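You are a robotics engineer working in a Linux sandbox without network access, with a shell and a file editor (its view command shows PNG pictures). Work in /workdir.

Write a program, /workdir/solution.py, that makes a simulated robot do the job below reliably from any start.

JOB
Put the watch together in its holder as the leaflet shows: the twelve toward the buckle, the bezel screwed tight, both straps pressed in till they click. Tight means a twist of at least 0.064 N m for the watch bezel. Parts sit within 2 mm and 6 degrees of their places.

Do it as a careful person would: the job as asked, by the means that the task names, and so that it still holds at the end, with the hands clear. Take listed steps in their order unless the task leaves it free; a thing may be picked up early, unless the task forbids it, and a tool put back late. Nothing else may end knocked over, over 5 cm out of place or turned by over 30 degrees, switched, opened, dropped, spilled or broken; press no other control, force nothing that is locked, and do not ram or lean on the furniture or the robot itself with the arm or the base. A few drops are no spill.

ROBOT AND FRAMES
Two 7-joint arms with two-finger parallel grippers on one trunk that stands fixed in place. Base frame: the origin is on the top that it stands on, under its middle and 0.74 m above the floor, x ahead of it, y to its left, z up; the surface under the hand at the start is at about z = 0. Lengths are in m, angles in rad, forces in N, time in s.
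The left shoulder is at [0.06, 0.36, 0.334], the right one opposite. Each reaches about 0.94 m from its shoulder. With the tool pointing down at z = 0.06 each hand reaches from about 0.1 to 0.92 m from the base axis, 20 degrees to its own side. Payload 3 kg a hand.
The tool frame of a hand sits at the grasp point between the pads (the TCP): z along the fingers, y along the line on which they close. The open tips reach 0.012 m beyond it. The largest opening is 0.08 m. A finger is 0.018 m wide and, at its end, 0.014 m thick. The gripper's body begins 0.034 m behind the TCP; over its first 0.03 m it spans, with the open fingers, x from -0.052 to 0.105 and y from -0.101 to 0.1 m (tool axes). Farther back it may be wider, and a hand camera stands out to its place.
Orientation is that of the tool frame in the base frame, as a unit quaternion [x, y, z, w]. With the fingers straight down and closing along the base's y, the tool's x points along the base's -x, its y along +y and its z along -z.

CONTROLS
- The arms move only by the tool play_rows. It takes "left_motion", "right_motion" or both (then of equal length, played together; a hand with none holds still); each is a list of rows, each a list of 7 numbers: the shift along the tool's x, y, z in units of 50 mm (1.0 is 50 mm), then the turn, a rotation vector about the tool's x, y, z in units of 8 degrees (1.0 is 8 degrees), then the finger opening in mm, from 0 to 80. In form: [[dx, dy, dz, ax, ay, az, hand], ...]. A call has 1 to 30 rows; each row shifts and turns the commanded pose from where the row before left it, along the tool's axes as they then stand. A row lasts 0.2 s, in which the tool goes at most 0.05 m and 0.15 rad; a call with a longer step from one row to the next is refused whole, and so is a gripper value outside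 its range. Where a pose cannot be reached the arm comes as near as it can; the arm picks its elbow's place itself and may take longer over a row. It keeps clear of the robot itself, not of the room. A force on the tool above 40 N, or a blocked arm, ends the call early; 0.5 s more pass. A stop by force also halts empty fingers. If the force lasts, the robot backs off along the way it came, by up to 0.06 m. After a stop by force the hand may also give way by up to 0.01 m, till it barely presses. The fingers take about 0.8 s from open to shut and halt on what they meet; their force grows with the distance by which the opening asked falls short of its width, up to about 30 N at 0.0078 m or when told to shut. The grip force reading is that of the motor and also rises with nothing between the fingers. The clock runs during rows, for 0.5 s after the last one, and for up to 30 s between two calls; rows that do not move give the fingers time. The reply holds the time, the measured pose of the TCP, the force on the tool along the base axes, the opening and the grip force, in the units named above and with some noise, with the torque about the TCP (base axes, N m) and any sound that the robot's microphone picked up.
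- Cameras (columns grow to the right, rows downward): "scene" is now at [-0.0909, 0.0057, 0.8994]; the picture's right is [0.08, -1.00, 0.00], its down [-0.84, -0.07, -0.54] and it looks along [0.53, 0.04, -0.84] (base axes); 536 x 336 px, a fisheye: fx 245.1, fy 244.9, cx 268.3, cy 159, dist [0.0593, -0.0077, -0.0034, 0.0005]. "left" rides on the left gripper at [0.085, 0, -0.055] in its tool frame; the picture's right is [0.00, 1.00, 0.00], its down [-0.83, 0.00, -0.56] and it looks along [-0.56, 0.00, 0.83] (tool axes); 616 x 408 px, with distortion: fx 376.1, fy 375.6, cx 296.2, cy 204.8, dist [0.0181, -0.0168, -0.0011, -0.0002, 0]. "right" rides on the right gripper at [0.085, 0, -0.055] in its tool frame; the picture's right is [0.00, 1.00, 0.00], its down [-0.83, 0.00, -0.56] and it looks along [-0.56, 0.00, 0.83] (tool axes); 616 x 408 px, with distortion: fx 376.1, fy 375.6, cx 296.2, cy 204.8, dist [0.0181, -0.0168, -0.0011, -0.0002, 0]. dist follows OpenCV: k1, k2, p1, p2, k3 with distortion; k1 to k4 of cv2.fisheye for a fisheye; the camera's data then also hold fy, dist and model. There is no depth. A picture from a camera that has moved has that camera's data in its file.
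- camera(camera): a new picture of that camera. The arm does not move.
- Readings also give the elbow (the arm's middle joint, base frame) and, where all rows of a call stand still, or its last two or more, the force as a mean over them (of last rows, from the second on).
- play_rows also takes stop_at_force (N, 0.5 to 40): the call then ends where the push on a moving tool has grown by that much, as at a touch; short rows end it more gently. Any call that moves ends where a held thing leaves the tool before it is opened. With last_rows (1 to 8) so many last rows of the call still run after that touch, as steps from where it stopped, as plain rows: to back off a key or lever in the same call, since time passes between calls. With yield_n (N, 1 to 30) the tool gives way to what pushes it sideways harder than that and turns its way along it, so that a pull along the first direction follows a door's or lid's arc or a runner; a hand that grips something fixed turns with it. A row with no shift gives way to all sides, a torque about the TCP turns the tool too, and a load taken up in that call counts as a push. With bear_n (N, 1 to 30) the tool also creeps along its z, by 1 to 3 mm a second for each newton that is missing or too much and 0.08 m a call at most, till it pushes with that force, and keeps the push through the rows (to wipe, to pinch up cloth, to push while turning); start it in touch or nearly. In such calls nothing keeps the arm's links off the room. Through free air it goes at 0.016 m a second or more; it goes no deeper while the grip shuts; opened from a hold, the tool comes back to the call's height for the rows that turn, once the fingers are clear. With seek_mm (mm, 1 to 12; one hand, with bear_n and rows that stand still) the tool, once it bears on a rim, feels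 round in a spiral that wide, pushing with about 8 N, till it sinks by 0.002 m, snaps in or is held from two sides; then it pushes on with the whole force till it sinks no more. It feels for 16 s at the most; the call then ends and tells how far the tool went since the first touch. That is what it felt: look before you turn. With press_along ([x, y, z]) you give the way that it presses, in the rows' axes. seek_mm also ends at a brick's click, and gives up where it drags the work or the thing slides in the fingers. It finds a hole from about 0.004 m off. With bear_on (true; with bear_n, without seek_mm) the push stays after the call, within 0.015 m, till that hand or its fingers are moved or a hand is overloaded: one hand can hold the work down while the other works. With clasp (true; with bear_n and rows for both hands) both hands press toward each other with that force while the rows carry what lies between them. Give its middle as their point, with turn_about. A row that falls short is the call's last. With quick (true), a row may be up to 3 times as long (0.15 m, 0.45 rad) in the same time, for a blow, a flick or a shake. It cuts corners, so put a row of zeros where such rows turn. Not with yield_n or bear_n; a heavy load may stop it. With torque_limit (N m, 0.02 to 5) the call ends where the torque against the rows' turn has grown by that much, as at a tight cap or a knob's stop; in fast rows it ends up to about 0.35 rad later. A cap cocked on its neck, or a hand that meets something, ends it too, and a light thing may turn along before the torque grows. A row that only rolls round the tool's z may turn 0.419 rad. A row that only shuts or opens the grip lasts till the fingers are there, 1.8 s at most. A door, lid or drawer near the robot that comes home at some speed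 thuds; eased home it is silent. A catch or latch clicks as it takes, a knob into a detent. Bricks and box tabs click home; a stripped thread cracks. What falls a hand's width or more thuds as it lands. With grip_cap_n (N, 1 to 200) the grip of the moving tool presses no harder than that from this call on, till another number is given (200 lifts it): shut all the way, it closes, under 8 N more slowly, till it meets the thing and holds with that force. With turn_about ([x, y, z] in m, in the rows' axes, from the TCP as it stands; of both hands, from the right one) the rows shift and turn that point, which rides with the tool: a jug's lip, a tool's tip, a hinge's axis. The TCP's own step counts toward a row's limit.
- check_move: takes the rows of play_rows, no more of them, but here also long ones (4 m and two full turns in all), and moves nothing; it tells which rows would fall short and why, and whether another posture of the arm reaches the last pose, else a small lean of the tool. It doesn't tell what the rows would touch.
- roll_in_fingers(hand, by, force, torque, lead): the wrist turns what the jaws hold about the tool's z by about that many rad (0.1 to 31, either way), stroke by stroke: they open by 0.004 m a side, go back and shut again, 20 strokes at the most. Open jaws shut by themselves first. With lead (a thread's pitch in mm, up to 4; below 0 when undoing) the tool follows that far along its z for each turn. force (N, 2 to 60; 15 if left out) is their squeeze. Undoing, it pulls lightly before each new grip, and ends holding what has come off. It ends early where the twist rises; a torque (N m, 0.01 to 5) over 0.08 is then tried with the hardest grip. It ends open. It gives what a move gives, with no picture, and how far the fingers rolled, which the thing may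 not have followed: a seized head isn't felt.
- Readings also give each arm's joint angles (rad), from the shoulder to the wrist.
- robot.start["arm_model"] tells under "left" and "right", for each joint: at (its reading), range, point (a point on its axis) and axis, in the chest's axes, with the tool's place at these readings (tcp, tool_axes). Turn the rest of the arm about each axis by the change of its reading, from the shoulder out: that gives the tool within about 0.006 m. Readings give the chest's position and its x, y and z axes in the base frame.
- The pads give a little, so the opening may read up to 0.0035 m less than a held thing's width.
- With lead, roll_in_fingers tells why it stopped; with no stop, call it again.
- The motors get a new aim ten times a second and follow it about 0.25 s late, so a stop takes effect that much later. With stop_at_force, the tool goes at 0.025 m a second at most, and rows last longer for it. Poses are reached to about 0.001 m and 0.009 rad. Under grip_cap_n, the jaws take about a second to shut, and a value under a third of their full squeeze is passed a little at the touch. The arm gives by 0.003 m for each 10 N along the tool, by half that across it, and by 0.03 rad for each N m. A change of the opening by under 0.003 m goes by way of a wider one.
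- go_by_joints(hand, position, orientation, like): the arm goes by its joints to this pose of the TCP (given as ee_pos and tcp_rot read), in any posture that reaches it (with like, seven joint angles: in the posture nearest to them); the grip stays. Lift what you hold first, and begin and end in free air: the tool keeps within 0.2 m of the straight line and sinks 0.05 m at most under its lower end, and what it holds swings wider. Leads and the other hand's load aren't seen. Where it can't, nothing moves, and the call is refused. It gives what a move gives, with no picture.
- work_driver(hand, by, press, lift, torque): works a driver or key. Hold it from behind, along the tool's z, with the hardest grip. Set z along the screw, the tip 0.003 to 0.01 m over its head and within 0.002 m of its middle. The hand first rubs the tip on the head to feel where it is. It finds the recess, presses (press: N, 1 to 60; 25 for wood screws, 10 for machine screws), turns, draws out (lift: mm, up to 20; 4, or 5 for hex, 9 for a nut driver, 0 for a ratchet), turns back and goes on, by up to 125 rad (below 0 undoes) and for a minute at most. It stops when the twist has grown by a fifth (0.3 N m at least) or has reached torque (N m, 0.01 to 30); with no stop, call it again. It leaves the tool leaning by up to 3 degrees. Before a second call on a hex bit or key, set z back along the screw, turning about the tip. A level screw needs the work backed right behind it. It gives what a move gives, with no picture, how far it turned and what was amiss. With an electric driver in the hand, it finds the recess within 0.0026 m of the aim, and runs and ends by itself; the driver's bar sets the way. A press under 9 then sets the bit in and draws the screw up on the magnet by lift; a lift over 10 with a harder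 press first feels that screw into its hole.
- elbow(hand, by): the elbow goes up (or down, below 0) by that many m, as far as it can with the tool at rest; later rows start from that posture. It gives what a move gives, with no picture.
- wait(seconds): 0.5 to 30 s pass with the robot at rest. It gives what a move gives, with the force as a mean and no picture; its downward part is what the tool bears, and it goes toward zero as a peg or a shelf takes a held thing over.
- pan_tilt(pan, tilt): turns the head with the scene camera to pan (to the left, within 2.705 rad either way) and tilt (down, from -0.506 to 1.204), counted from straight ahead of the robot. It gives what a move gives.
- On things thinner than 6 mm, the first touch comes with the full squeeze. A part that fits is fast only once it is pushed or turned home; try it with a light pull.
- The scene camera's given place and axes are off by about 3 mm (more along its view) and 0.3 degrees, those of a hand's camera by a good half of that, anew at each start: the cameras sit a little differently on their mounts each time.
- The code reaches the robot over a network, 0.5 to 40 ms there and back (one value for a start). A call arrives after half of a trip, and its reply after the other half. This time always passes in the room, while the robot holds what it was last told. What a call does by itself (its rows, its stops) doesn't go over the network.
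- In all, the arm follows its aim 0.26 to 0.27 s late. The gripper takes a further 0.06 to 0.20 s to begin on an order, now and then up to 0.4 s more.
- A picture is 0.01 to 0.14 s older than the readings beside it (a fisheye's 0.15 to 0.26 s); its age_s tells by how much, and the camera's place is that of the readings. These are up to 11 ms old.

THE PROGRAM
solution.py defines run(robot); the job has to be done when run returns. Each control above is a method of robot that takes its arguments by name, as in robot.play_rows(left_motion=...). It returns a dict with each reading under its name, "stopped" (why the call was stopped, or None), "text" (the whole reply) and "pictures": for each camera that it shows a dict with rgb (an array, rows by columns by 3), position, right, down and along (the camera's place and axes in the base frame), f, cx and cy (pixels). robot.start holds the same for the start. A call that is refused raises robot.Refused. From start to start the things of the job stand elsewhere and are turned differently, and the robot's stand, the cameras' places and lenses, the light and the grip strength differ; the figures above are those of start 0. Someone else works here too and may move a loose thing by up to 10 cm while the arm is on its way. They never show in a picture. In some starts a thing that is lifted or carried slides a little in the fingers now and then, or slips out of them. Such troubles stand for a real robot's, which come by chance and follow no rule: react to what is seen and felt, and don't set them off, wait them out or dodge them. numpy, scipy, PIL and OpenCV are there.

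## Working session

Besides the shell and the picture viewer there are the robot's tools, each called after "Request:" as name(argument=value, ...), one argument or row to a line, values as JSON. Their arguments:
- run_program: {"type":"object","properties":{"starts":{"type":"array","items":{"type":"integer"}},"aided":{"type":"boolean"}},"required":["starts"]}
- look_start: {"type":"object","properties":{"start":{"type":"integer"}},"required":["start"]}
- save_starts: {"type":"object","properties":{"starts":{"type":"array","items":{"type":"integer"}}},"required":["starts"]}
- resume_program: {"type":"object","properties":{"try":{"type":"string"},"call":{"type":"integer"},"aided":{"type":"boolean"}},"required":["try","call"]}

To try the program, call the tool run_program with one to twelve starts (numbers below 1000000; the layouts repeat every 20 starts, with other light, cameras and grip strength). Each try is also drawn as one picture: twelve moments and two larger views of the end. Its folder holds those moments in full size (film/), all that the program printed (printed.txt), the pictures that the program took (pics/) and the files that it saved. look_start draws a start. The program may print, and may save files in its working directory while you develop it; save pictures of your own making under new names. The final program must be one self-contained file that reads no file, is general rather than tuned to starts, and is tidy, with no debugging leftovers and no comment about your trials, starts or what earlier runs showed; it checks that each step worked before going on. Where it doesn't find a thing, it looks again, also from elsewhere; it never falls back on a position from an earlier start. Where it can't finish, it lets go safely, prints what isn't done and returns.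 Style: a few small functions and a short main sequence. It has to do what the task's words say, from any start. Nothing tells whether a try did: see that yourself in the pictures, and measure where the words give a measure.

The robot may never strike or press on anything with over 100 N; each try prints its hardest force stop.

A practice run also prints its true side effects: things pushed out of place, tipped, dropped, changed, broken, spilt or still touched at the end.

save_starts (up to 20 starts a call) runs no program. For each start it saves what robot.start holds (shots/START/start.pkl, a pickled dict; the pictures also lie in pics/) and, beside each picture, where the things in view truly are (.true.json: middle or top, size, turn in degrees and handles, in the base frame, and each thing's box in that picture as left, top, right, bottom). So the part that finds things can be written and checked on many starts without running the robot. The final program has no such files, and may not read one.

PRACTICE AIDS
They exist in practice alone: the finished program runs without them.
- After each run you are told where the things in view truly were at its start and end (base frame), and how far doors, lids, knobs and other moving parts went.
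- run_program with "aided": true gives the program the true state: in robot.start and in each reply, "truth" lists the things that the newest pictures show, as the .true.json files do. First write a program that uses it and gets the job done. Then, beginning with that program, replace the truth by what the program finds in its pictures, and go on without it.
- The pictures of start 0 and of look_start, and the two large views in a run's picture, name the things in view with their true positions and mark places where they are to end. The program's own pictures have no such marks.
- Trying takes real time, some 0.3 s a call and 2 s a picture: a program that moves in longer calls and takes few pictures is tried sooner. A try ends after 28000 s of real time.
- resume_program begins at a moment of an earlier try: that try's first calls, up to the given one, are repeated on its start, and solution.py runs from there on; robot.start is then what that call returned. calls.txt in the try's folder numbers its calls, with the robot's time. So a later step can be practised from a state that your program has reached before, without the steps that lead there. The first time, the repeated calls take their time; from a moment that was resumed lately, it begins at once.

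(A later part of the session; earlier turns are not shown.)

```bash
cd /workdir; f(){ n=$(grep -n "DROP" runs/$1/log.txt | sed -n ${3:-1}p | cut -d: -f1); sed -n "$((n-2)),$((n+$2))p" runs/$1/log.txt | grep -v CHECK | cut -c1-230; }; echo == 80; f 057_start80 75; echo == 94; f 057_start94 50
```

```text
== 80
[276  401s]         truth buckle strap [ 366. -113.   71.  -89.    2.]
[277  404s]         truth buckle strap [ 273.  -80.   22. -141.   84.]
[277  404s] DROP buckle strap [250.6 -64.6  76.2   0.3  -9.8 -91.4]
[279  408s]     grip 32 0.0323 0.1 [-0.3, -0.8, -0.1] [-0.02, 0.0, 0.0] left [ 1.   0.3  0.1  2.5 -0.6  0.3  0.1]
[279  408s] > is_clicked buckle strap
[285  411s]   fit CASE [238.1   0.3  40.8   0.    0.  -91.1] q=0.88 moved [ 0.1 -0.   0.1] [ 0.  0. -0.] q0=0.89
[285  411s]   fit BUCKLE_STRAP [234.9 -23.9  26.9  -2.4   1.5 -90.9] q=0.29 moved [-2.7  0.8 -3.9] [-2.4  1.5  0.2] q0=-0.14
[285  411s] < is_clicked False
[290  415s]   fit BUCKLE_STRAP [267.1 -38.3  67.5  -1.4   2.2 -99. ] q=0.09 moved [14.9  1.9 -0. ] [-1.8  1.9 -8. ] q0=0.01
[290  415s]   fit BUCKLE_STRAP [ 273.3  -38.2   77.8   18.8    4.2 -101.3] q=0.11 moved [ 21.    2.1  10.3] [ 18.1   5.7 -10.3] q0=0.01
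[290  415s] > search buckle strap
[290  415s] < search [ 301.7  -42.5   31.4   15.3   16.1 -142.4] [ 312.7  -58.6    4.8   11.1    8.4 -138.1]
[295  425s]   fit BUCKLE_STRAP [ 301.5  -43.    30.7   15.9   16.5 -142.6] q=0.38 moved [-0.2 -0.5 -0.6] [ 0.5  0.5 -0.3] q0=0.35
[295  425s]   fit BUCKLE_STRAP [ 301.4  -43.1   30.8   16.2   16.8 -142.6] q=0.38 moved [-0.4 -0.6 -0.5] [ 0.9  0.8 -0.3] q0=0.35
[300  429s]   fit BUCKLE_STRAP [ 309.7  -57.2    5.4   17.3   15.  -140. ] q=0.33 moved [-3.   1.4  0.5] [ 5.8  7.  -1.6] q0=-0.02
[300  429s]   fit BUCKLE_STRAP [ 309.8  -56.4    6.6   19.5   17.1 -139.9] q=0.33 moved [-3.   2.2  1.7] [ 8.   9.1 -1.5] q0=-0.02
[300  429s] > survey
[306  437s] > search buckle strap
[306  437s] < search [368.5  56.5  22.8  -2.    3.9  92.9] [372.  147.5  39.1   2.  -18.3 -91.4]
[311  448s]   fit BUCKLE_STRAP [367.7  56.1  19.2   4.6  -0.9  92.2] q=0.64 moved [-0.8 -0.4 -3.7] [ 6.6 -4.8 -0.9] q0=0.31
[311  448s]   fit BUCKLE_STRAP [365.7  58.6  22.2  -2.    1.3  87.7] q=0.67 moved [-2.8  2.  -0.6] [-0.2 -2.8 -5.2] q0=0.31
[311  448s] > pick_up buckle strap
[314  455s]   fit BUCKLE_STRAP [366.3  56.6  22.3  -2.    1.3  87.7] q=0.54 moved [ 0.6 -2.   0.1] [ 0.  0.  0.] q0=0.40
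[315  459s]     feel left 1 calls, err [-0.3 -0.   0.3] at [364.6  82.8  28.7  -0.3 -10.   87.7] 
[315  459s]     settle left 0 calls, err [-0.3 -0.   0.3] at [364.6  82.8  28.7  -0.3 -10.   87.7] 
[316  461s]         truth long watch strap [368. 111.  23. -92.   0.]
[316  461s]     grip 0 0.0202 10.1 [-0.1, 0.8, 0.0] [0.0, 0.0, 0.0] left [ 0.4  0.4  0.2  2.6 -1.3  0.2 -2.9]
[317  462s]         truth long watch strap [367. 111.  33. -92.   0.]
[317  462s]     feel left 1 calls, err [-0.1  0.1  0.2] at [365.1  82.8  39.4  -0.4  -9.9  87.7] 
[317  462s] > press_in buckle strap
[317  462s] > lay_out buckle strap
[318  462s] > lay_down
[319  464s]         truth long watch strap [367. 112.  70. -92.   0.]
[320  470s]         truth long watch strap [237. -90.  71.  89.   3.]
[320  470s]     settle left 0 calls, err [-0.8  0.5 -0.1] at [238.8 -61.3  76.   -1.9  11.1 -91.5] 
[321  475s]     play_rows stopped in row 20 (left hand): TOUCH HEARD None [237.4 -60.6  40.6] [0.3, -0.4, 0.5] [0.04, 0.01, -0.04] 0.0202 [ 0.8  0.4  0.3  2.5  0.2  0.3 -0.7]
[321  475s]         truth long watch strap [236. -89.  36.  90.   4.]
[321  475s]     feel left 1 calls, err [-0.2 -1.2 -1.4] at [237.4 -60.6  40.6  -1.9  11.1 -91.1] True
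[322  476s]         truth long watch strap [222. -88.  19.  89.  58.]
[322  476s]     grip 32 0.0314 0.2 [0.8, -0.2, 0.5] [0.0, -0.03, 0.01] left [ 0.8  0.4  0.3  2.5  0.2  0.3 -0.7]
[323  477s] > is_clicked buckle strap
[329  480s]   fit CASE [237.9   0.6  40.5   0.    0.  -91.1] q=0.90 moved [-0.1  0.3 -0.3] [ 0.  0.  0.] q0=0.86
[329  480s]   fit BUCKLE_STRAP [236.9 -23.4  27.   -1.4  -1.  -91.1] q=0.35 moved [-0.6  1.  -3.5] [-1.4 -1.  -0.1] q0=-0.10
[329  480s] < is_clicked False
[334  484s]   fit BUCKLE_STRAP [235.3 -35.3  24.2  -1.2  -0.1 -89.3] q=0.20 moved [-1.   1.5 -8.2] [-1.1 -0.1  1.5] q0=-0.11
[334  484s]   fit BUCKLE_STRAP [219.9 -34.3  29.6   2.   27.4 -91.5] q=0.34 moved [-16.4   2.4  -2.7] [ 1.9 27.5 -0.7] q0=-0.11
[334  484s] > search buckle strap
[334  484s] < search [ 302.1  -43.5   28.2    9.3   12.3 -142.9] [ 226.1 -111.9    5.2    0.8   19.    90.4]
[339  494s]   fit BUCKLE_STRAP [ 302.4  -43.5   29.    13.1   15.4 -143.2] q=0.39 moved [ 0.3 -0.   0.8] [ 3.7  3.2 -0.4] q0=0.35
[339  494s]   fit BUCKLE_STRAP [ 302.1  -43.8   29.1   13.8   15.9 -143.1] q=0.38 moved [ 0.1 -0.3  1. ] [ 4.4  3.6 -0.4] q0=0.35
[344  498s]   fit BUCKLE_STRAP [ 226.8 -112.     5.9    1.3   15.9   91.5] q=0.36 moved [ 0.7 -0.1  0.7] [ 0.8 -3.1  0.9] q0=0.26
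[344  498s]   fit BUCKLE_STRAP [ 226.9 -110.9    5.3    1.9   13.5   91.8] q=0.36 moved [ 0.8  1.   0.1] [ 1.5 -5.5  1.1] q0=0.26
[344  498s] > survey
[350  506s] > search buckle strap
[350  506s] < search
[350  506s] > survey
[352  517s] > come
[353  519s]     right [ 0.9 -0.3  0.   2.3  0.   1.1 -0.7]
[358  524s] > search buckle strap
[358  524s] < search
[358  524s] > survey
[360  536s] > come
[361  538s]     left [ 0.9 -0.3  0.   2.4 -0.   1.1 -0.7]
[366  543s] > search buckle strap
[366  543s] < search [ 311.1  -54.2   28.5  -24.5  -16.2 -138.2] [ 304.1  -46.9    9.2  -19.3  -18.2 -144.6]
[371  555s]   fit BUCKLE_STRAP [ 312.3  -56.5   29.4  -23.4  -14.4 -138.7] q=0.27 moved [ 1.2 -2.3  0.9] [ 1.2  1.5 -0.6] q0=0.00
[371  555s]   fit BUCKLE_STRAP [ 312.3  -56.7   28.   -13.2   -6.5 -138.9] q=0.28 moved [ 1.2 -2.5 -0.6] [11.5  9.4 -1.1] q0=0.00
[376  559s]   fit BUCKLE_STRAP [ 305.3  -47.9   10.8  -19.   -20.4 -142.5] q=0.17 moved [ 1.2 -1.   1.6] [-0.5 -1.5  2.2] q0=-0.05
[376  559s]   fit BUCKLE_STRAP [ 304.5  -46.1   20.3  -29.5  -18.4 -141.7] q=0.37 moved [  0.3   0.8  11.1] [-10.9   0.7   0.9] q0=-0.05
[376  559s] > survey
[382  567s] > search buckle strap
[382  567s] < search [249.5 -98.1  21.4 -56.2 -44.1  39.4] [224.3 -67.1  11.   -3.5 -52.7 -91. ]
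[387  579s]   fit BUCKLE_STRAP [250.5 -97.6  22.6 -68.3 -50.1  39.7] q=0.33 moved [ 1.   0.5  1.2] [-11.9  -6.4  -1.5] q0=0.21
[387  579s]   fit BUCKLE_STRAP [251.5 -98.5  21.4 -71.2 -54.2  39.1] q=0.35 moved [ 2.  -0.4 -0. ] [-14.6 -10.6  -0.8] q0=0.21
[392  583s]   fit BUCKLE_STRAP [225.5 -65.   14.5  -3.5 -57.4 -91.6] q=0.32 moved [ 1.2  2.1  3.4] [ 0.4 -4.7 -0.2] q0=0.19
[392  583s]   fit BUCKLE_STRAP [225.6 -65.3  13.3  -3.6 -60.5 -90.8] q=0.33 moved [ 1.3  1.8  2.3] [-0.4 -7.8  0.3] q0=0.19
[392  583s] > is_clicked buckle strap
[397  587s]   fit CASE [238.    0.5  41.    0.    0.  -91.1] q=0.88 moved [ 0.1 -0.1  0.4] [ 0.  0. -0.] q0=0.87
== 94
[299  398s]         truth buckle strap [366.  87.  71. -90.   0.]
[300  400s]         truth buckle strap [340. 103.  12. -98. 179.]
[300  400s] DROP buckle strap [280.6 128.2  76.7  -0.   -5.   89.6]
[302  404s]     grip 32 0.0317 0.2 [0.9, -0.1, 0.1] [0.05, 0.0, -0.03] right [ 0.4  0.6  0.8  2.2 -0.9  0.6  0.2]
[302  404s] > is_clicked buckle strap
[308  408s]   fit CASE [238.3 200.3  41.4   0.    0.  -90.7] q=0.87 moved [-0.1 -0.2  0.5] [ 0.  0.  0.] q0=0.87
[308  408s]   fit BUCKLE_STRAP [234.6 175.   26.6  -3.5   4.  -89.8] q=0.15 moved [-3.3 -0.3 -4.8] [-3.5  4.   0.9] q0=0.04
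[308  408s] < is_clicked False
[313  411s]   fit BUCKLE_STRAP [284.7 152.5  74.4   4.6  -0.1 -93.1] q=0.12 moved [ 3.3  0.7  5.5] [ 4.3  0.3 -2.6] q0=0.05
[313  411s]   fit BUCKLE_STRAP [259.1 145.2  55.2 -29.8 -12.1 -53.7] q=0.21 moved [-22.3  -6.7 -13.6] [-33.   -1.9  35.7] q0=0.05
[313  411s] > search buckle strap
[313  411s] < search [346.3 147.1   9.1  -1.9  -0.6 -97.9] [343.7 132.3  11.7   2.1   8.2 -97.7]
[318  422s]   fit BUCKLE_STRAP [345.9 147.5   8.7  -1.5   0.2 -97.7] q=0.96 moved [-0.4  0.4 -0.4] [ 0.4  0.8  0.2] q0=0.94
[318  422s] > drag buckle strap
[319  422s] > way_out buckle strap
[319  422s] < way_out [ 0.  0.] [ 1.3  9.9] [  2.7  19.8] [  4.   29.7]
[321  427s]     settle right 1 calls, err [ 0.5 -0.3  0.7] at [339.  100.3  75.3   0.2   0.2  -7.6] 
[322  433s]     play_rows stopped in row 27 (right hand): TOUCH HEARD None [ 338.4  100.1   26.4] [-0.3, -0.9, 0.2] [-0.02, -0.01, -0.03] 0.0003 [ 0.6  0.6  0.4  2.2 -0.6  0.4  1.6]
[322  433s]     feel right 1 calls, err [  1.1  -0.6 -14. ] at [338.4 100.1  26.4  -0.3   0.1  -7.6] True
[323  436s]         truth buckle strap [341. 110.  12. -98. 179.]
[324  438s] > is_clicked buckle strap
[330  444s]   fit CASE [238.3 200.4  40.7   0.    0.  -90.6] q=0.87 moved [ 0.   0.2 -0.6] [ 0.   0.   0.1] q0=0.84
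[330  444s]   fit BUCKLE_STRAP [232.7 173.9  29.7  -0.3   4.1 -87.8] q=0.16 moved [-5.3 -1.6 -1. ] [-0.2  4.1  2.8] q0=0.01
[330  444s] < is_clicked False
[335  448s]   fit BUCKLE_STRAP [347.9 154.5   8.9  -1.3   0.2 -98. ] q=0.96 moved [-0.  -7.8  0.2] [-1.3  0.2 -0.3] q0=0.30
[335  448s] > pick_up buckle strap
[338  449s]   fit BUCKLE_STRAP [347.9 154.1   8.9  -1.3   0.2 -98. ] q=0.96 moved [-0.  -0.4  0. ] [-0. -0. -0.] q0=0.97
[339  454s]     play_rows stopped in row 21 (right hand): TOUCH HEARD None [ 347.   146.1   21.2] [-0.3, 0.3, -0.3] [0.01, 0.05, 0.05] 0.0341 [ 0.4  0.8  0.6  2.  -0.8  0.6  0.2]
[339  454s]     feel right 1 calls, err [-1.6 -0.3 -2.5] at [347.  146.1  21.2  -0.1  -0.1  81.9] True
[340  455s]     settle right 1 calls, err [-0.5 -0.4 -0.6] at [347.  145.   22.3  -0.1  -0.1  81.9] 
[341  457s]     grip 0 0.0215 11.1 [0.5, -0.8, -0.1] [-0.01, -0.01, -0.02] right [ 0.4  0.8  0.6  2.  -0.8  0.6  0.2]
[342  458s]         truth buckle strap [342. 110.  21. -99. 180.]
[342  458s]     feel right 1 calls, err [-0.5 -0.2  0.7] at [347.1 145.   31.4  -0.1  -0.1  81.9] 
[342  458s] > press_in buckle strap
[342  458s] > lay_out buckle strap
[343  458s] > lay_down
[344  460s]         truth buckle strap [342. 109.  65. -99. 180.]
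[345  462s]         truth buckle strap [237. 119.  64. -92. 179.]
[345  462s]     settle right 0 calls, err [-1.1  0.2  0.5] at [237.6 154.2  75.5   1.5  -0.   89. ] 
[346  466s]         truth buckle strap [236. 119.  33. -91. 180.]
[346  466s]     feel right 1 calls, err [-0.6  1.  -0.1] at [236.8 153.7  43.8   1.3  -0.   89.5] 
[347  467s]     grip 32 0.0323 0.2 [-1.3, 0.0, -1.0] [0.03, -0.03, 0.01] right [ 0.5  0.7  0.7  2.2 -0.9  0.6  0.3]
[348  469s] > is_clicked buckle strap
[354  472s]   fit CASE [238.2 200.3  41.1   0.    0.  -90.7] q=0.87 moved [-0.  -0.1  0.4] [ 0.   0.  -0.1] q0=0.86
[354  472s]   fit BUCKLE_STRAP [237.1 173.2  32.1   0.7   0.3 -90.7] q=0.47 moved [-0.9 -2.2  1. ] [ 0.7  0.3 -0. ] q0=0.31
[354  472s] < is_clicked False
[359  476s]   fit BUCKLE_STRAP [237.  163.4  30.7  -1.2   0.  -91.2] q=0.93 moved [ 0.2 -0.7 -0.2] [-1.2 -0.1 -0.9] q0=0.73
[359  476s] > pick_up buckle strap
[362  478s]   fit BUCKLE_STRAP [237.  163.2  30.7  -1.2   0.  -91.3] q=0.93 moved [-0.  -0.1  0. ] [-0.  -0.  -0.1] q0=0.93
[363  481s]     feel right 1 calls, err [-2.5  0.6  1.2] at [236.  141.8  37.8   0.2  -0.   88.9] 
[364  482s]     settle right 1 calls, err [-0.8  0.4 -0.2] at [236.1 140.1  39.2   0.2  -0.   88.9] 
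[365  484s]     grip 0 0.0203 10.0 [-1.0, 0.9, 0.0] [0.01, -0.02, 0.01] right [ 0.4  0.7  0.7  2.2 -0.9  0.6  0.3]
[366  485s]         truth buckle strap [237. 117.  43. -91. 179.]
```

View /workdir/runs/057_start80/film.png

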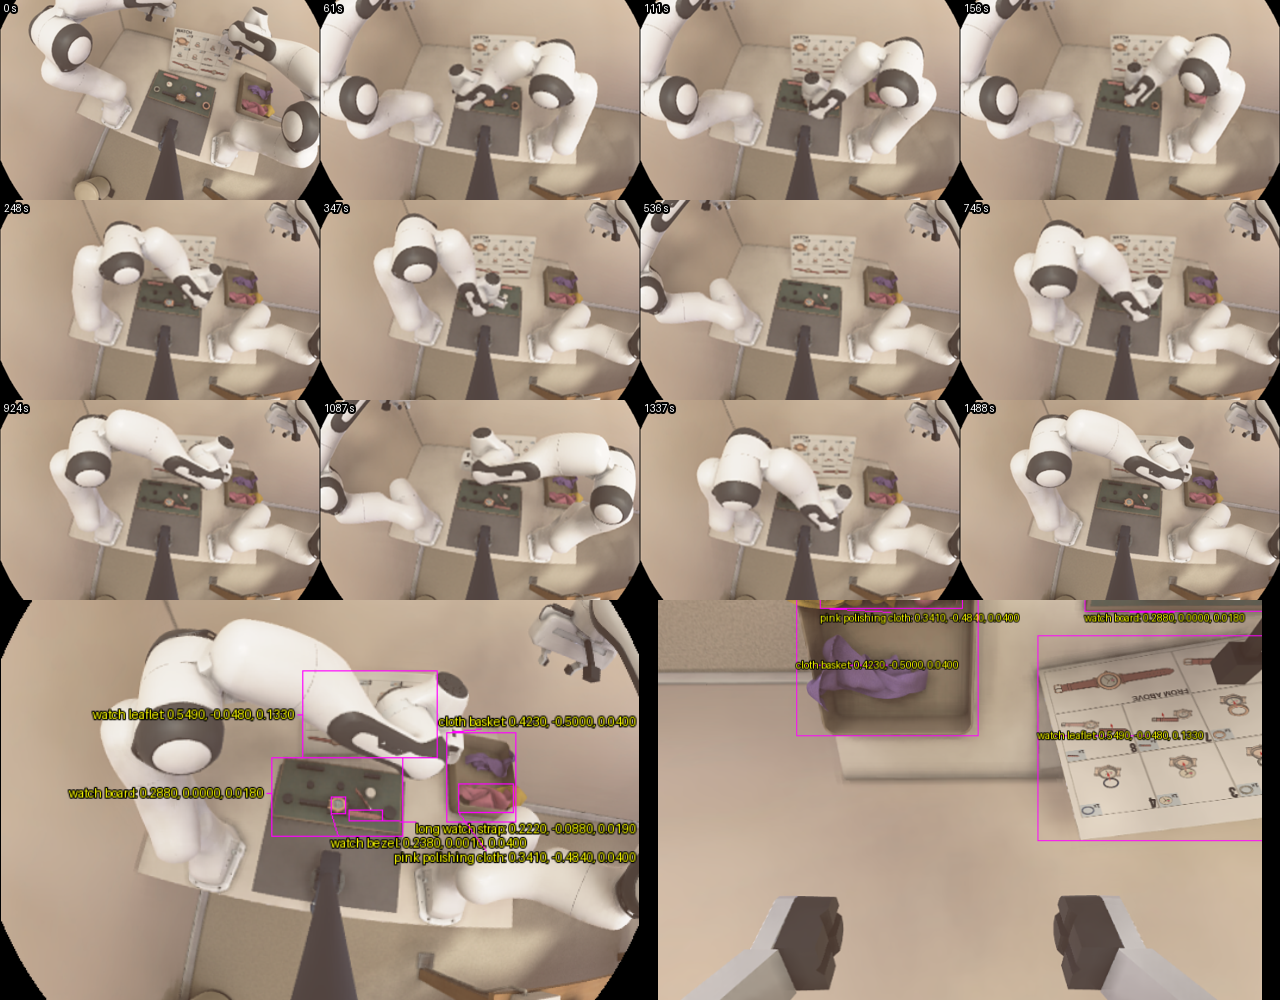

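```bash
cd /workdir; ls; wc -l src/*; cat build.sh; cat src/a_head.py src/b_parts.py
```

```text
build.sh
dev
pics
runs
shots
solution.py
src
start0
   97 src/a_head.py
   97 src/b_parts.py
  122 src/c_view.py
  142 src/d_arm.py
  185 src/e_bench.py
  338 src/f_steps.py
   78 src/g_main.py
 1059 total
#!/bin/sh
cd /workdir
cat src/*.py > solution.py
[ "$1" = final ] || cat dev/harness.py >> solution.py
python -c "import ast;ast.parse(open('solution.py').read())" && wc -l solution.py
"""Assembles the watch in its holder: spacer, movement, dial rim, glass, bezel, then both straps."""
import re
from contextlib import contextmanager
from copy import copy
from dataclasses import dataclass
from functools import cache
from heapq import heappop, heappush
from itertools import takewhile
from typing import Callable

import cv2
import numpy as np
from scipy.fft import fft2, ifft2
from scipy.spatial import cKDTree
from scipy.spatial.transform import Rotation

MM = 0.001
DEG = np.pi / 180
UP = np.array([0.0, 0.0, 1.0])
TIP = 12 * MM                                   # the fingertips reach this far beyond the TCP
CLEAR = 0.09                                    # at this height of the TCP the hand passes over everything on the board
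HOVER = 0.076                                   # parts are carried just high enough to show the case beneath them
ROOM = 0.33                                     # nearer to its shoulder an arm folds up and moves less truly
GOOD = 0.65                                     # an outline that scores more is taken as recognised
TIGHT = 0.12                                    # N m on the bezel, well over the 0.064 asked for
MEETING = np.array([0.37, 0.0, 0.38])           # here the two hands can face each other, above the leaflet's top
STATIONS = np.array([(0.06, 0.0, 0.25), (0.02, 0.12, 0.25), (0.02, -0.12, 0.25), (-0.03, 0.0, 0.3)])   # from the board's middle


class Trouble(Exception):
    """A step cannot go on as planned."""


class Blocked(Exception):
    """An arm's way is barred, so that trying again could do harm."""


# ---------------------------------------------------------------- poses (4 x 4 matrices)

def pose(x=0.0, y=0.0, z=0.0, turn=(0.0, 0.0, 0.0)):
    matrix = np.eye(4)
    matrix[:3, :3] = Rotation.from_rotvec(turn).as_matrix()
    matrix[:3, 3] = x, y, z
    return matrix


def spin(angle):
    return pose(turn=angle * UP)


FLIP = pose(turn=(0.0, np.pi, 0.0))             # turns a frame with z up into a tool pointing down
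inverse = np.linalg.inv


def place(frame):
    return frame[:3, 3]


def carried(points, frames):
    """Points given in a frame, or in each of a stack of frames, as seen from outside it."""
    return points @ np.swapaxes(frames[..., :3, :3], -1, -2) + frames[..., None, :3, 3]


def apart(one, other):
    return np.linalg.norm(place(one)[:2] - place(other)[:2])


def split(frame):
    """The tilt (a level rotation vector) and the yaw of a frame whose z points more or less up."""
    axis = np.cross(UP, frame[:3, 2])
    tilt = axis * np.arccos(np.clip(frame[2, 2], -1, 1)) / max(np.linalg.norm(axis), 1e-9)
    level = pose(turn=-tilt) @ frame
    return tilt, np.arctan2(level[1, 0], level[0, 0])


def level(frame):
    return pose(*place(frame)) @ spin(split(frame)[1])


def slant(frame):
    return np.linalg.norm(split(frame)[0])


def tool_at(point, yaw, tilt=(0.0, 0.0, 0.0)):
    return pose(*point, turn=tilt) @ spin(yaw) @ FLIP


def at_height(frame, z):
    return pose(z=z - frame[2, 3]) @ frame


def raised(frame, millimetres):
    return pose(z=millimetres * MM) @ frame


def wrap(angle):
    return (angle + np.pi) % (2 * np.pi) - np.pi


# ---------------------------------------------------------------- what the things look like
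# An outline is a table of edge points: place, outward normal, height of the wall below it, and the colour
# contrast (inside less outside) that marks it. Lengths are written in mm.

LIGHT = np.array([1.0, 1.0, 1.0])
PALE = np.array([5.0, 1.0, 1.0])
BLUE = np.array([-4.0, -2.0, 6.0])
PINK = np.array([6.0, -6.0, 0.0])
COPPER = np.array([10.0, -2.0, -5.0])
LEATHER = np.array([8.0, -6.0, 0.0])
GREEN = np.array([-13.0, 11.0, 0.0])
GLASSY = np.array([-6.0, -6.0, 16.0])
THREAD = np.array([-4.0, 6.0, 6.0])


def edge_table(points, normals, wall, contrast):
    count = len(points)
    normals = np.broadcast_to(normals / np.linalg.norm(normals, axis=-1, keepdims=True), (count, 3))
    return np.column_stack([points * MM, normals, np.full(count, wall * MM), np.tile(contrast, (count, 1))])


def circle(radius, centre, contrast, wall=0.0, hole=False, arc=(0, 360), count=48):
    angles = (arc[0] + (arc[1] - arc[0]) * (np.arange(count) + 0.5) / count) * DEG
    outward = np.column_stack([np.cos(angles), np.sin(angles), np.zeros(count)])
    return edge_table(centre + radius * outward, -outward if hole else outward, wall, contrast)


def line(start, end, outward, contrast, wall=0.0, count=8):
    return edge_table(np.linspace(start, end, count), np.array(outward), wall, contrast)


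def flat_top(x, y, z):
    xs, ys = (np.linspace(low, high, int((high - low) / 4) + 1) for low, high in (x, y))
    return MM * np.array([(u, v, z) for u in xs for v in ys])


def round_top(radius):
    return np.vstack([circle(ring, (0, 0, 0), LIGHT, count=int(2 * ring))[:, :3] for ring in np.arange(radius, 0, -4)])


def mirrored(*edges, axis=1):
    edges = np.vstack(edges)
    image = edges.copy()
    image[:, [axis, axis + 3]] *= -1
    return np.vstack([edges, image])


# In the tool frame.
OPEN_PADS = mirrored(line((8.2, 41.5, 10.8), (8.2, 48, 10.8), (0, 0, 1), -LIGHT, count=10),
                     line((8.2, 49.55, -3.5), (8.2, 49.55, 9), (0, 1, 0), -LIGHT, count=16),
                     line((7.2, 48.3, -4.7), (-2.8, 48.3, -4.7), (0, 1, 0), -LIGHT, count=12))
FINGER_HULL = MM * np.array([(10, -0.5, 12), (10, 15, 12), (-10, -0.5, 12), (-10, -0.5, -6), (13, 30, -22), (-12, 12, -22)])
BODY = MM * np.array([(-52, -30, -34), (-52, 30, -34), (105, 0, -34), (0, -100, -34), (0, 100, -34)])

# Around the middle of the board.
LEAFLET = (0.54, 128)                           # it stands no nearer than this: mm ahead for each mm up, and at its foot
MAT = mirrored(mirrored(line((5, 103, 0), (195, 103, 0), (0, 1, 0), GREEN, count=20),
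                        line((203, 5, 0), (203, 95, 0), (1, 0, 0), GREEN, count=10)), axis=0)

# In the case's frame: the middle of its mouth, x toward the twelve, the crown at -y.
LUGS = mirrored(mirrored(line((23, 14, -7), (29.5, 14, -7), (0, 1, 0), LIGHT),
                         line((30.1, 11.8, -6), (30.1, 13, -6), (1, 0, 0), LIGHT, wall=0.8, count=2),
                         line((29, 1, -9.9), (29, 9, -9.9), (1, 0, 0), LIGHT, wall=1.7, count=4)), axis=0)
PEGS = mirrored(mirrored(circle(2.7, (19.8, 17.7, -7), LIGHT, arc=(0, 180), count=5)), axis=0)
CROWN = mirrored(line((0.5, -27, -7.3), (2.2, -27, -7.3), (0, -1, 0), LIGHT, count=4),
                 line((3.2, -25, -7.3), (3.2, -26.3, -7.3), (1, 0, 0), LIGHT, count=2), axis=0)
CASE = np.vstack([LUGS, PEGS, CROWN])
HEAD = circle(23, (0, 0, 2), LIGHT)[:, :3]      # the bezel's top, which hides some of the above
FLOOR = -33 * MM                                # the mat
HOLDER = np.vstack([flat_top((-31, 32), (-23, 25), -12), flat_top((-123, 99), (-6.5, 6.5), -10),
                    CASE[:, :3], round_top(21)])
BOARD_EDGE = np.vstack([flat_top((x, x), (-56, 156), -33) for x in (-206, 206)] + [flat_top((-206, 206), (y, y), -33) for y in (-56, 156)])
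CLEARINGS = [pose(x * MM, 82 * MM, FLOOR) for x in (-50, 50)]       # the widest bare spots of the mat

# In each part's own frame: the middle of its underside; for a strap, under its rolled end with x along it.
SPACER = np.vstack([circle(18.1, (0, 0, 3.5), PALE, wall=3.5), circle(14, (0, 0, 3.5), PALE, wall=3.5, hole=True)])
FLOWER = np.vstack([circle(3.7, (-8, 0, 4.7), PINK, count=24)]
                   + [circle(1.6, (x, y, 4.8), -LIGHT, count=6) for x, y in ((-8.9, 5.3), (-8.6, -5.4), (-4.4, -4.3))])
DIAL = np.vstack([circle(18.2, (0, 0, 4.7), PALE, wall=1.2, count=40), FLOWER])
RIM = np.vstack([circle(18.1, (0, 0, 1.5), BLUE, wall=1.8), circle(15.6, (0, 0, 1.5), BLUE, wall=1.8, hole=True)])
GLASS = circle(18, (0, 0, 1.6), GLASSY, wall=2.2, count=72)
BEZEL = np.vstack([circle(23.2, (0, 0, 7), COPPER, wall=7), circle(17, (0, 0, 7), COPPER, wall=3, hole=True)])
STRAP_ROOT = mirrored(line((0.35, 1, 3.6), (0.35, 9, 3.6), (-1, 0, 0), LEATHER, wall=2.8, count=6),
                      line((5, 10.9, 2.5), (50, 9.85, 2.5), (0, 1, 0), LEATHER, wall=2.5, count=16))
BUCKLE_STRAP = np.vstack([STRAP_ROOT, mirrored(line((74.2, 2.5, 2.7), (74.2, 8, 2.7), (1, 0, 0), LEATHER, count=5),
                                               line((77, 9.1, 1.5), (86, 9.1, 1.5), (0, -1, 0), LIGHT, count=5),
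                                               line((77, 11.8, 1.5), (86, 11.8, 1.5), (0, 1, 0), LIGHT, count=5),
                                               line((89.3, 2, 1.5), (89.3, 8, 1.5), (1, 0, 0), LIGHT, count=3))])
LONG_STRAP = np.vstack([STRAP_ROOT, mirrored(line((76, 9.5, 2.6), (94, 9.15, 2.6), (0, 1, 0), LEATHER, wall=2.5, count=10),
                                             line((96.5, 8.7, 2.5), (104.5, 3.6, 2.5), (2, 3, 0), LEATHER, wall=2.5))])
STITCHES = mirrored(line((9, 8.4, 2.5), (53, 7.5, 2.5), (0, -1, 0), THREAD, count=40))      # on a strap's upper side only

# What shows of the spacer and the dial against the copper, once they are in the case.
SPACER_INSET = circle(14, (0, 0, 3.5), 1.5 * BLUE, wall=4, hole=True)
DIAL_INSET = np.vstack([circle(17.5, (0, 0, 5.3), 1.5 * BLUE, count=24), FLOWER])
```

```bash
cd /workdir; cat src/c_view.py src/d_arm.py
```

```text
# ---------------------------------------------------------------- seeing

class View:
    """A picture with its camera; colours are kept as logarithms, so that contrasts do not depend on the light."""

    def __init__(self, picture):
        self.picture = picture
        self.frame = np.eye(4)
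        self.frame[:3] = np.column_stack([picture[key] for key in ('right', 'down', 'along', 'position')])
        self.colour = np.log(cv2.GaussianBlur(picture['rgb'].astype(np.float32), (0, 0), 0.7) + 8)
        self.clear = np.ones(self.colour.shape[:2], np.float32)

    def pixels(self, points):
        x, y, z = np.moveaxis((points - place(self.frame)) @ self.frame[:3, :3], -1, 0)
        x, y, k = x / np.maximum(z, MM), y / np.maximum(z, MM), self.picture['dist']
        square = x * x + y * y
        if self.picture['model'] == 'fisheye':
            angle = np.arctan(np.sqrt(square))
            gain = angle * np.polyval([*k[3::-1], 1], angle ** 2) / np.sqrt(square + 1e-12)
            x, y = x * gain, y * gain
        else:
            gain = np.polyval([k[4], k[1], k[0], 1], np.minimum(square, 2))
            x, y = (x * gain + 2 * k[2] * x * y + k[3] * (square + 2 * x * x),
                    y * gain + 2 * k[3] * x * y + k[2] * (square + 2 * y * y))
        u, v = self.picture['f'] * x + self.picture['cx'], self.picture['fy'] * y + self.picture['cy']
        return np.stack([u, v], -1).astype(np.float32)

    def sample(self, points):
        return cv2.remap(self.colour, self.pixels(points), None, cv2.INTER_LINEAR, borderMode=cv2.BORDER_REPLICATE)

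    def sees(self, points):
        return cv2.remap(self.clear, self.pixels(points), None, cv2.INTER_LINEAR, borderValue=0) > 0.99

    def seen_from(self, frame):
        """The same picture, taken by a camera at another frame."""
        view = copy(self)
        view.frame = frame
        return view

    def without(self, points):
        """The same picture, blind to all that lies within the hull of these points."""
        view = copy(self)
        view.clear = cv2.fillConvexPoly(self.clear.copy(), cv2.convexHull(self.pixels(points).astype(np.int32)), 0)
        return view

    def agreement(self, edges, frames, reach):
        """For each frame, how well each edge point shows its contrast (-1 to 1); the first frame decides which are in view."""
        points, normals, wall, contrast = edges[:, :3], edges[:, 3:6], edges[:, 6], edges[:, 7:]
        camera = place(inverse(frames[0]) @ self.frame)
        feet = points - np.outer(wall * (np.sum((camera - points) * normals, axis=1) > 0), UP)
        shown = self.sees(carried(points, frames[:1]))[0]
        if not shown.any():
            return np.zeros((len(frames), 0))
        reach = max(reach, np.linalg.norm(camera) / self.picture['f'])
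        inside, outside = (self.sample(carried(spots[shown], frames)) for spots in (points - reach * normals, feet + reach * normals))
        return np.tanh(np.sum((inside - outside) * contrast[shown], axis=-1))

    def slopes(self, ground, contrast):
        """Over a level grid of points, the way a contrast rises (as complex numbers); strong and weak edges count nearly alike."""
        tone = cv2.GaussianBlur(self.sample(ground) @ np.float32(contrast), (0, 0), 0.7)
        slope = 2.5 * (np.gradient(tone, axis=0) + 1j * np.gradient(tone, axis=1))
        return slope / np.hypot(1, np.abs(slope)) * self.sees(ground)


def score(edges, views, frames, reach=0.8 * MM):
    found = np.hstack([view.agreement(edges, frames, reach) for view in views])
    return found.sum(axis=1) / max(found.shape[1], 0.6 * len(edges))


def within(shift, turn):
    return np.r_[np.broadcast_to(shift, 3) * MM, np.broadcast_to(turn, 3) * DEG]


def fit(edges, views, guess, spread, pivot=None, rounds=30, count=240):
    """The frame near the guess at which the edges match the views best, and its score.

    It evolves a cloud of trial frames; spread is the guess's uncertainty along and about the pivot's axes."""
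    pivot = guess @ pose(*edges[:, :3].mean(axis=0)) if pivot is None else pivot
    random = np.random.default_rng(0)
    mean, cloud = np.zeros(6), np.eye(6)

    def frames(trials):
        moves = np.tile(np.eye(4), (len(trials), 1, 1))
        moves[:, :3, 3] = trials[:, :3] * spread[:3]
        moves[:, :3, :3] = Rotation.from_rotvec(trials[:, 3:] * spread[3:]).as_matrix()
        return pivot @ moves @ (inverse(pivot) @ guess)

    for reach in np.geomspace(1.5 * MM, 0.3 * MM, rounds):
        trials = np.vstack([mean, random.multivariate_normal(mean, cloud, count)])
        merit = score(edges, views, frames(trials), reach) - 0.003 * np.sum(trials ** 2, axis=1)
        best = trials[np.argsort(-merit)[:count // 10]]
        cloud = 0.5 * cloud + 0.5 * (best - mean).T @ (best - mean) / len(best)
        mean = best.mean(axis=0)
    return frames(mean[None])[0], score(edges, views, frames(mean[None]))[0]


def stencil(edges, yaw, shape, cell):
    """The inward normals (as complex numbers) of an outline turned by yaw, drawn around the corner of a grid."""
    points, normals = ((edges[:, first] + 1j * edges[:, first + 1]) * np.exp(1j * yaw) for first in (0, 3))
    image = np.zeros(shape, np.complex64)
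    np.add.at(image, (np.rint(points.real / cell).astype(int), np.rint(points.imag / cell).astype(int)), -normals)
    return image


def candidates(edges, views, centre, yaws, cell=1.5 * MM, count=5):
    """The level frames around the centre at which the outline matches the views best."""
    steps = np.arange(-200, 200) * cell
    grounds = [np.stack(np.broadcast_arrays(centre[0] + steps[:, None], centre[1] + steps, height), -1)
               for height in np.arange(2, 48, 6) * MM]
    groups = [edges[(edges[:, 7:] == contrast).all(axis=1)] for contrast in np.unique(edges[:, 7:], axis=0)]
    slopes = [fft2([sum(view.slopes(ground, group[0, 7:]) for view in views) for ground in grounds]) for group in groups]
    match = np.array([ifft2(sum(slope * fft2(stencil(group, yaw, slope.shape[1:], cell)).conj()
                                for slope, group in zip(slopes, groups))).real.copy() for yaw in yaws])
    best, frames = match.max(axis=(0, 1)), []
    for _ in range(count):
        i, j = np.unravel_index(best.argmax(), best.shape)
        turn, level = np.unravel_index(match[:, :, i, j].argmax(), match.shape[:2])
        frames.append(pose(*grounds[level][i, j] - edges[:, 2].mean() * UP) @ spin(yaws[turn]))
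        best[max(i - 10, 0):i + 10, max(j - 10, 0):j + 10] = 0
    return frames


# ---------------------------------------------------------------- the arms

class Arm:
    def __init__(self, robot, side, hear):
        self.robot, self.side, self.hear = robot, side, hear
        self.sign = 1 if side == 'right' else -1
        self.shoulder = np.array([0.06, -0.36 * self.sign])
        self.reply = robot.start
        self.width = 80.0               # mm, the opening asked for
        self.load = None                # the part that it carries
        self.misses = 0                 # moves that fell short with the present part
        self.poised = False             # it is over the board, in a posture that has not let it down
        self.mount, self.trust = None, -1.0
        self.calibrate(View(robot.start['pictures'][side]))

    def read(self, name):
        return self.reply[f'{self.side}_{name}']

    def tool(self):
        return pose(*self.read('ee_pos'), turn=Rotation.from_quat(self.read('tcp_rot')).as_rotvec())

    def calibrate(self, view):
        """Finds how the camera sits on the hand, from where it sees the wide open fingers."""
        tool, quality = fit(OPEN_PADS, [view], self.tool(), within(2.5, 0.2), pivot=self.tool(), rounds=40)
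        if quality > self.trust:
            self.mount, self.trust = inverse(tool) @ view.frame, quality

    def look(self):
        view = View(self.robot.camera(camera=self.side)['pictures'][self.side])
        if self.trust < 0.85 and self.width == 80:
            self.calibrate(view)
        finger = FINGER_HULL + [0, self.read('opening') / 2, 0]
        return view.seen_from(self.mount).without(finger).without(finger * [1, -1, 1]).seen_from(self.tool() @ self.mount)

    def room(self, route):
        return min(ROOM, *(np.linalg.norm(place(tool)[:2] - self.shoulder) for tool in route))

    def bearing(self, point):
        dx, dy = point[:2] - self.shoulder
        return np.arctan2(dy, dx)

    def state(self, tool):
        """Place, tilt and yaw of a tool pose, the yaw counted within the travel of the wrist."""
        tilt, yaw = split(tool @ FLIP)
        middle = self.sign * 125 * DEG
        return np.r_[place(tool), tilt, middle + wrap(yaw - middle)]

    def strain(self, tool):
        """How far the wrist is from its easiest turn."""
        return abs(self.state(tool)[6] - self.sign * 90 * DEG)

    def rows(self, goals, step, turn=0.12):
        rows, here = [], self.tool()
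        for goal in goals:
            start, end = self.state(here), self.state(goal)
            change = end - start
            count = max(np.linalg.norm(change[:3]) / step, np.linalg.norm(change[3:]) / turn, 1)
            for state in np.linspace(start, end, int(np.ceil(count)) + 1)[1:]:
                there = tool_at(state[:3], state[6], state[3:6])
                move = inverse(here) @ there
                roll = Rotation.from_matrix(move[:3, :3]).as_rotvec()
                rows.append(np.r_[place(move) / (50 * MM), roll / (8 * DEG), self.width].tolist())
                here = there
        return rows

    def reaches(self, *goals):
        rows = self.rows(goals, step=0.15, turn=0.6)
        return 'every row is in reach' in self.robot.check_move(**{f'{self.side}_motion': rows})['text']

    def play(self, rows, rest=1, **options):
        """Plays the rows and some still ones; tells why they were stopped, if they were."""
        rows = rows + [[0.0] * 6 + [self.width]] * rest
        for first in range(0, len(rows), 30):
            self.reply = self.robot.play_rows(**{f'{self.side}_motion': rows[first:first + 30]}, **options)
            self.hear(str(self.reply.get('heard')))
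            if self.reply['stopped']:
                break
        if self.load and ('left the tool' in str(self.reply['stopped']) or self.read('opening') < 10 * MM):
            self.let_go()
            raise Trouble('it slipped out of the fingers')
        return self.reply['stopped']

    def move(self, *goals, step=0.04):
        stopped = self.play(self.rows(goals, min(step, 0.015) if self.load else step))
        if stopped or np.linalg.norm(place(self.tool()) - place(goals[-1])) > 12 * MM:
            self.misses, self.poised = self.misses + 1, False
            raise Trouble(f'the {self.side} hand did not get where it should ({stopped})')

    def feel(self, goal, force=3.0, step=3 * MM):
        """Goes slowly to the goal; tells whether something was touched on the way."""
        return bool(self.play(self.rows([goal], step), stop_at_force=force))

    def settle(self, goal, tolerance, tries=12):
        """Small corrections till the TCP is within so many mm of the goal along each of its axes."""
        for _ in range(tries):
            error = place(inverse(self.tool()) @ goal)
            off = np.abs(error) > np.multiply(tolerance, MM)
            if not off.any():
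                break
            shift = off * np.sign(error) * np.maximum(0.7 * np.abs(error), 0.3 * MM)
            self.move(self.tool() @ pose(*shift))

    def rise(self, height=CLEAR):
        if self.tool()[2, 3] < height - 5 * MM:
            self.move(at_height(self.tool(), height), step=0.015)

    def grip(self, width, rest=1, **options):
        self.width = float(width)
        self.play([], rest, **options)

    def let_go(self):
        part, self.load = self.load, None
        part.frame = self.tool() @ part.held
        self.grip(part.width + 12)

    def swing(self, tool, like):
        """Goes by the joints, once the hand is above the leaflet's top."""
        if self.tool()[2, 3] < 0.3:
            self.play(self.rows([at_height(self.tool(), 0.36)], step=0.015 if self.load else 0.04))
        self.reply = self.robot.go_by_joints(
            hand=self.side, position=place(tool).tolist(),
            orientation=Rotation.from_matrix(tool[:3, :3]).as_quat().tolist(), like=[float(q) for q in like])
        if self.reply['stopped']:
            raise Blocked(f'the {self.side} arm ran into something ({self.reply["stopped"]})')

    def park(self, facing=None):
        """Up and out of the way, with the narrow side of the shoulder toward the given point."""
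        turn = 0.0 if facing is None else self.sign * self.bearing(facing)
        self.swing(tool_at((0.40, -0.42 * self.sign, 0.58), 0.0), [turn, -0.6, -turn, 2.0, 0.0, 1.7, 0.0])
        self.poised = False

    def come(self, point):
        """To high above the point, in the posture that reaches best."""
        turn = self.sign * self.bearing(point)
        self.swing(tool_at((*point[:2], 0.34), self.sign * 90 * DEG), [turn, -0.2, 0.0, 2.3, 0.0, 1.0, turn - 90 * DEG])
        self.poised = True

    def present(self, tool):
        """To a pose that points at the other hand, with the elbow tucked in, away from the walls."""
        self.swing(tool, [0.0, -0.45, 0.4, 2.75, 1.9, 1.4, -0.8 - self.sign * split(tool @ FLIP)[1]])
```

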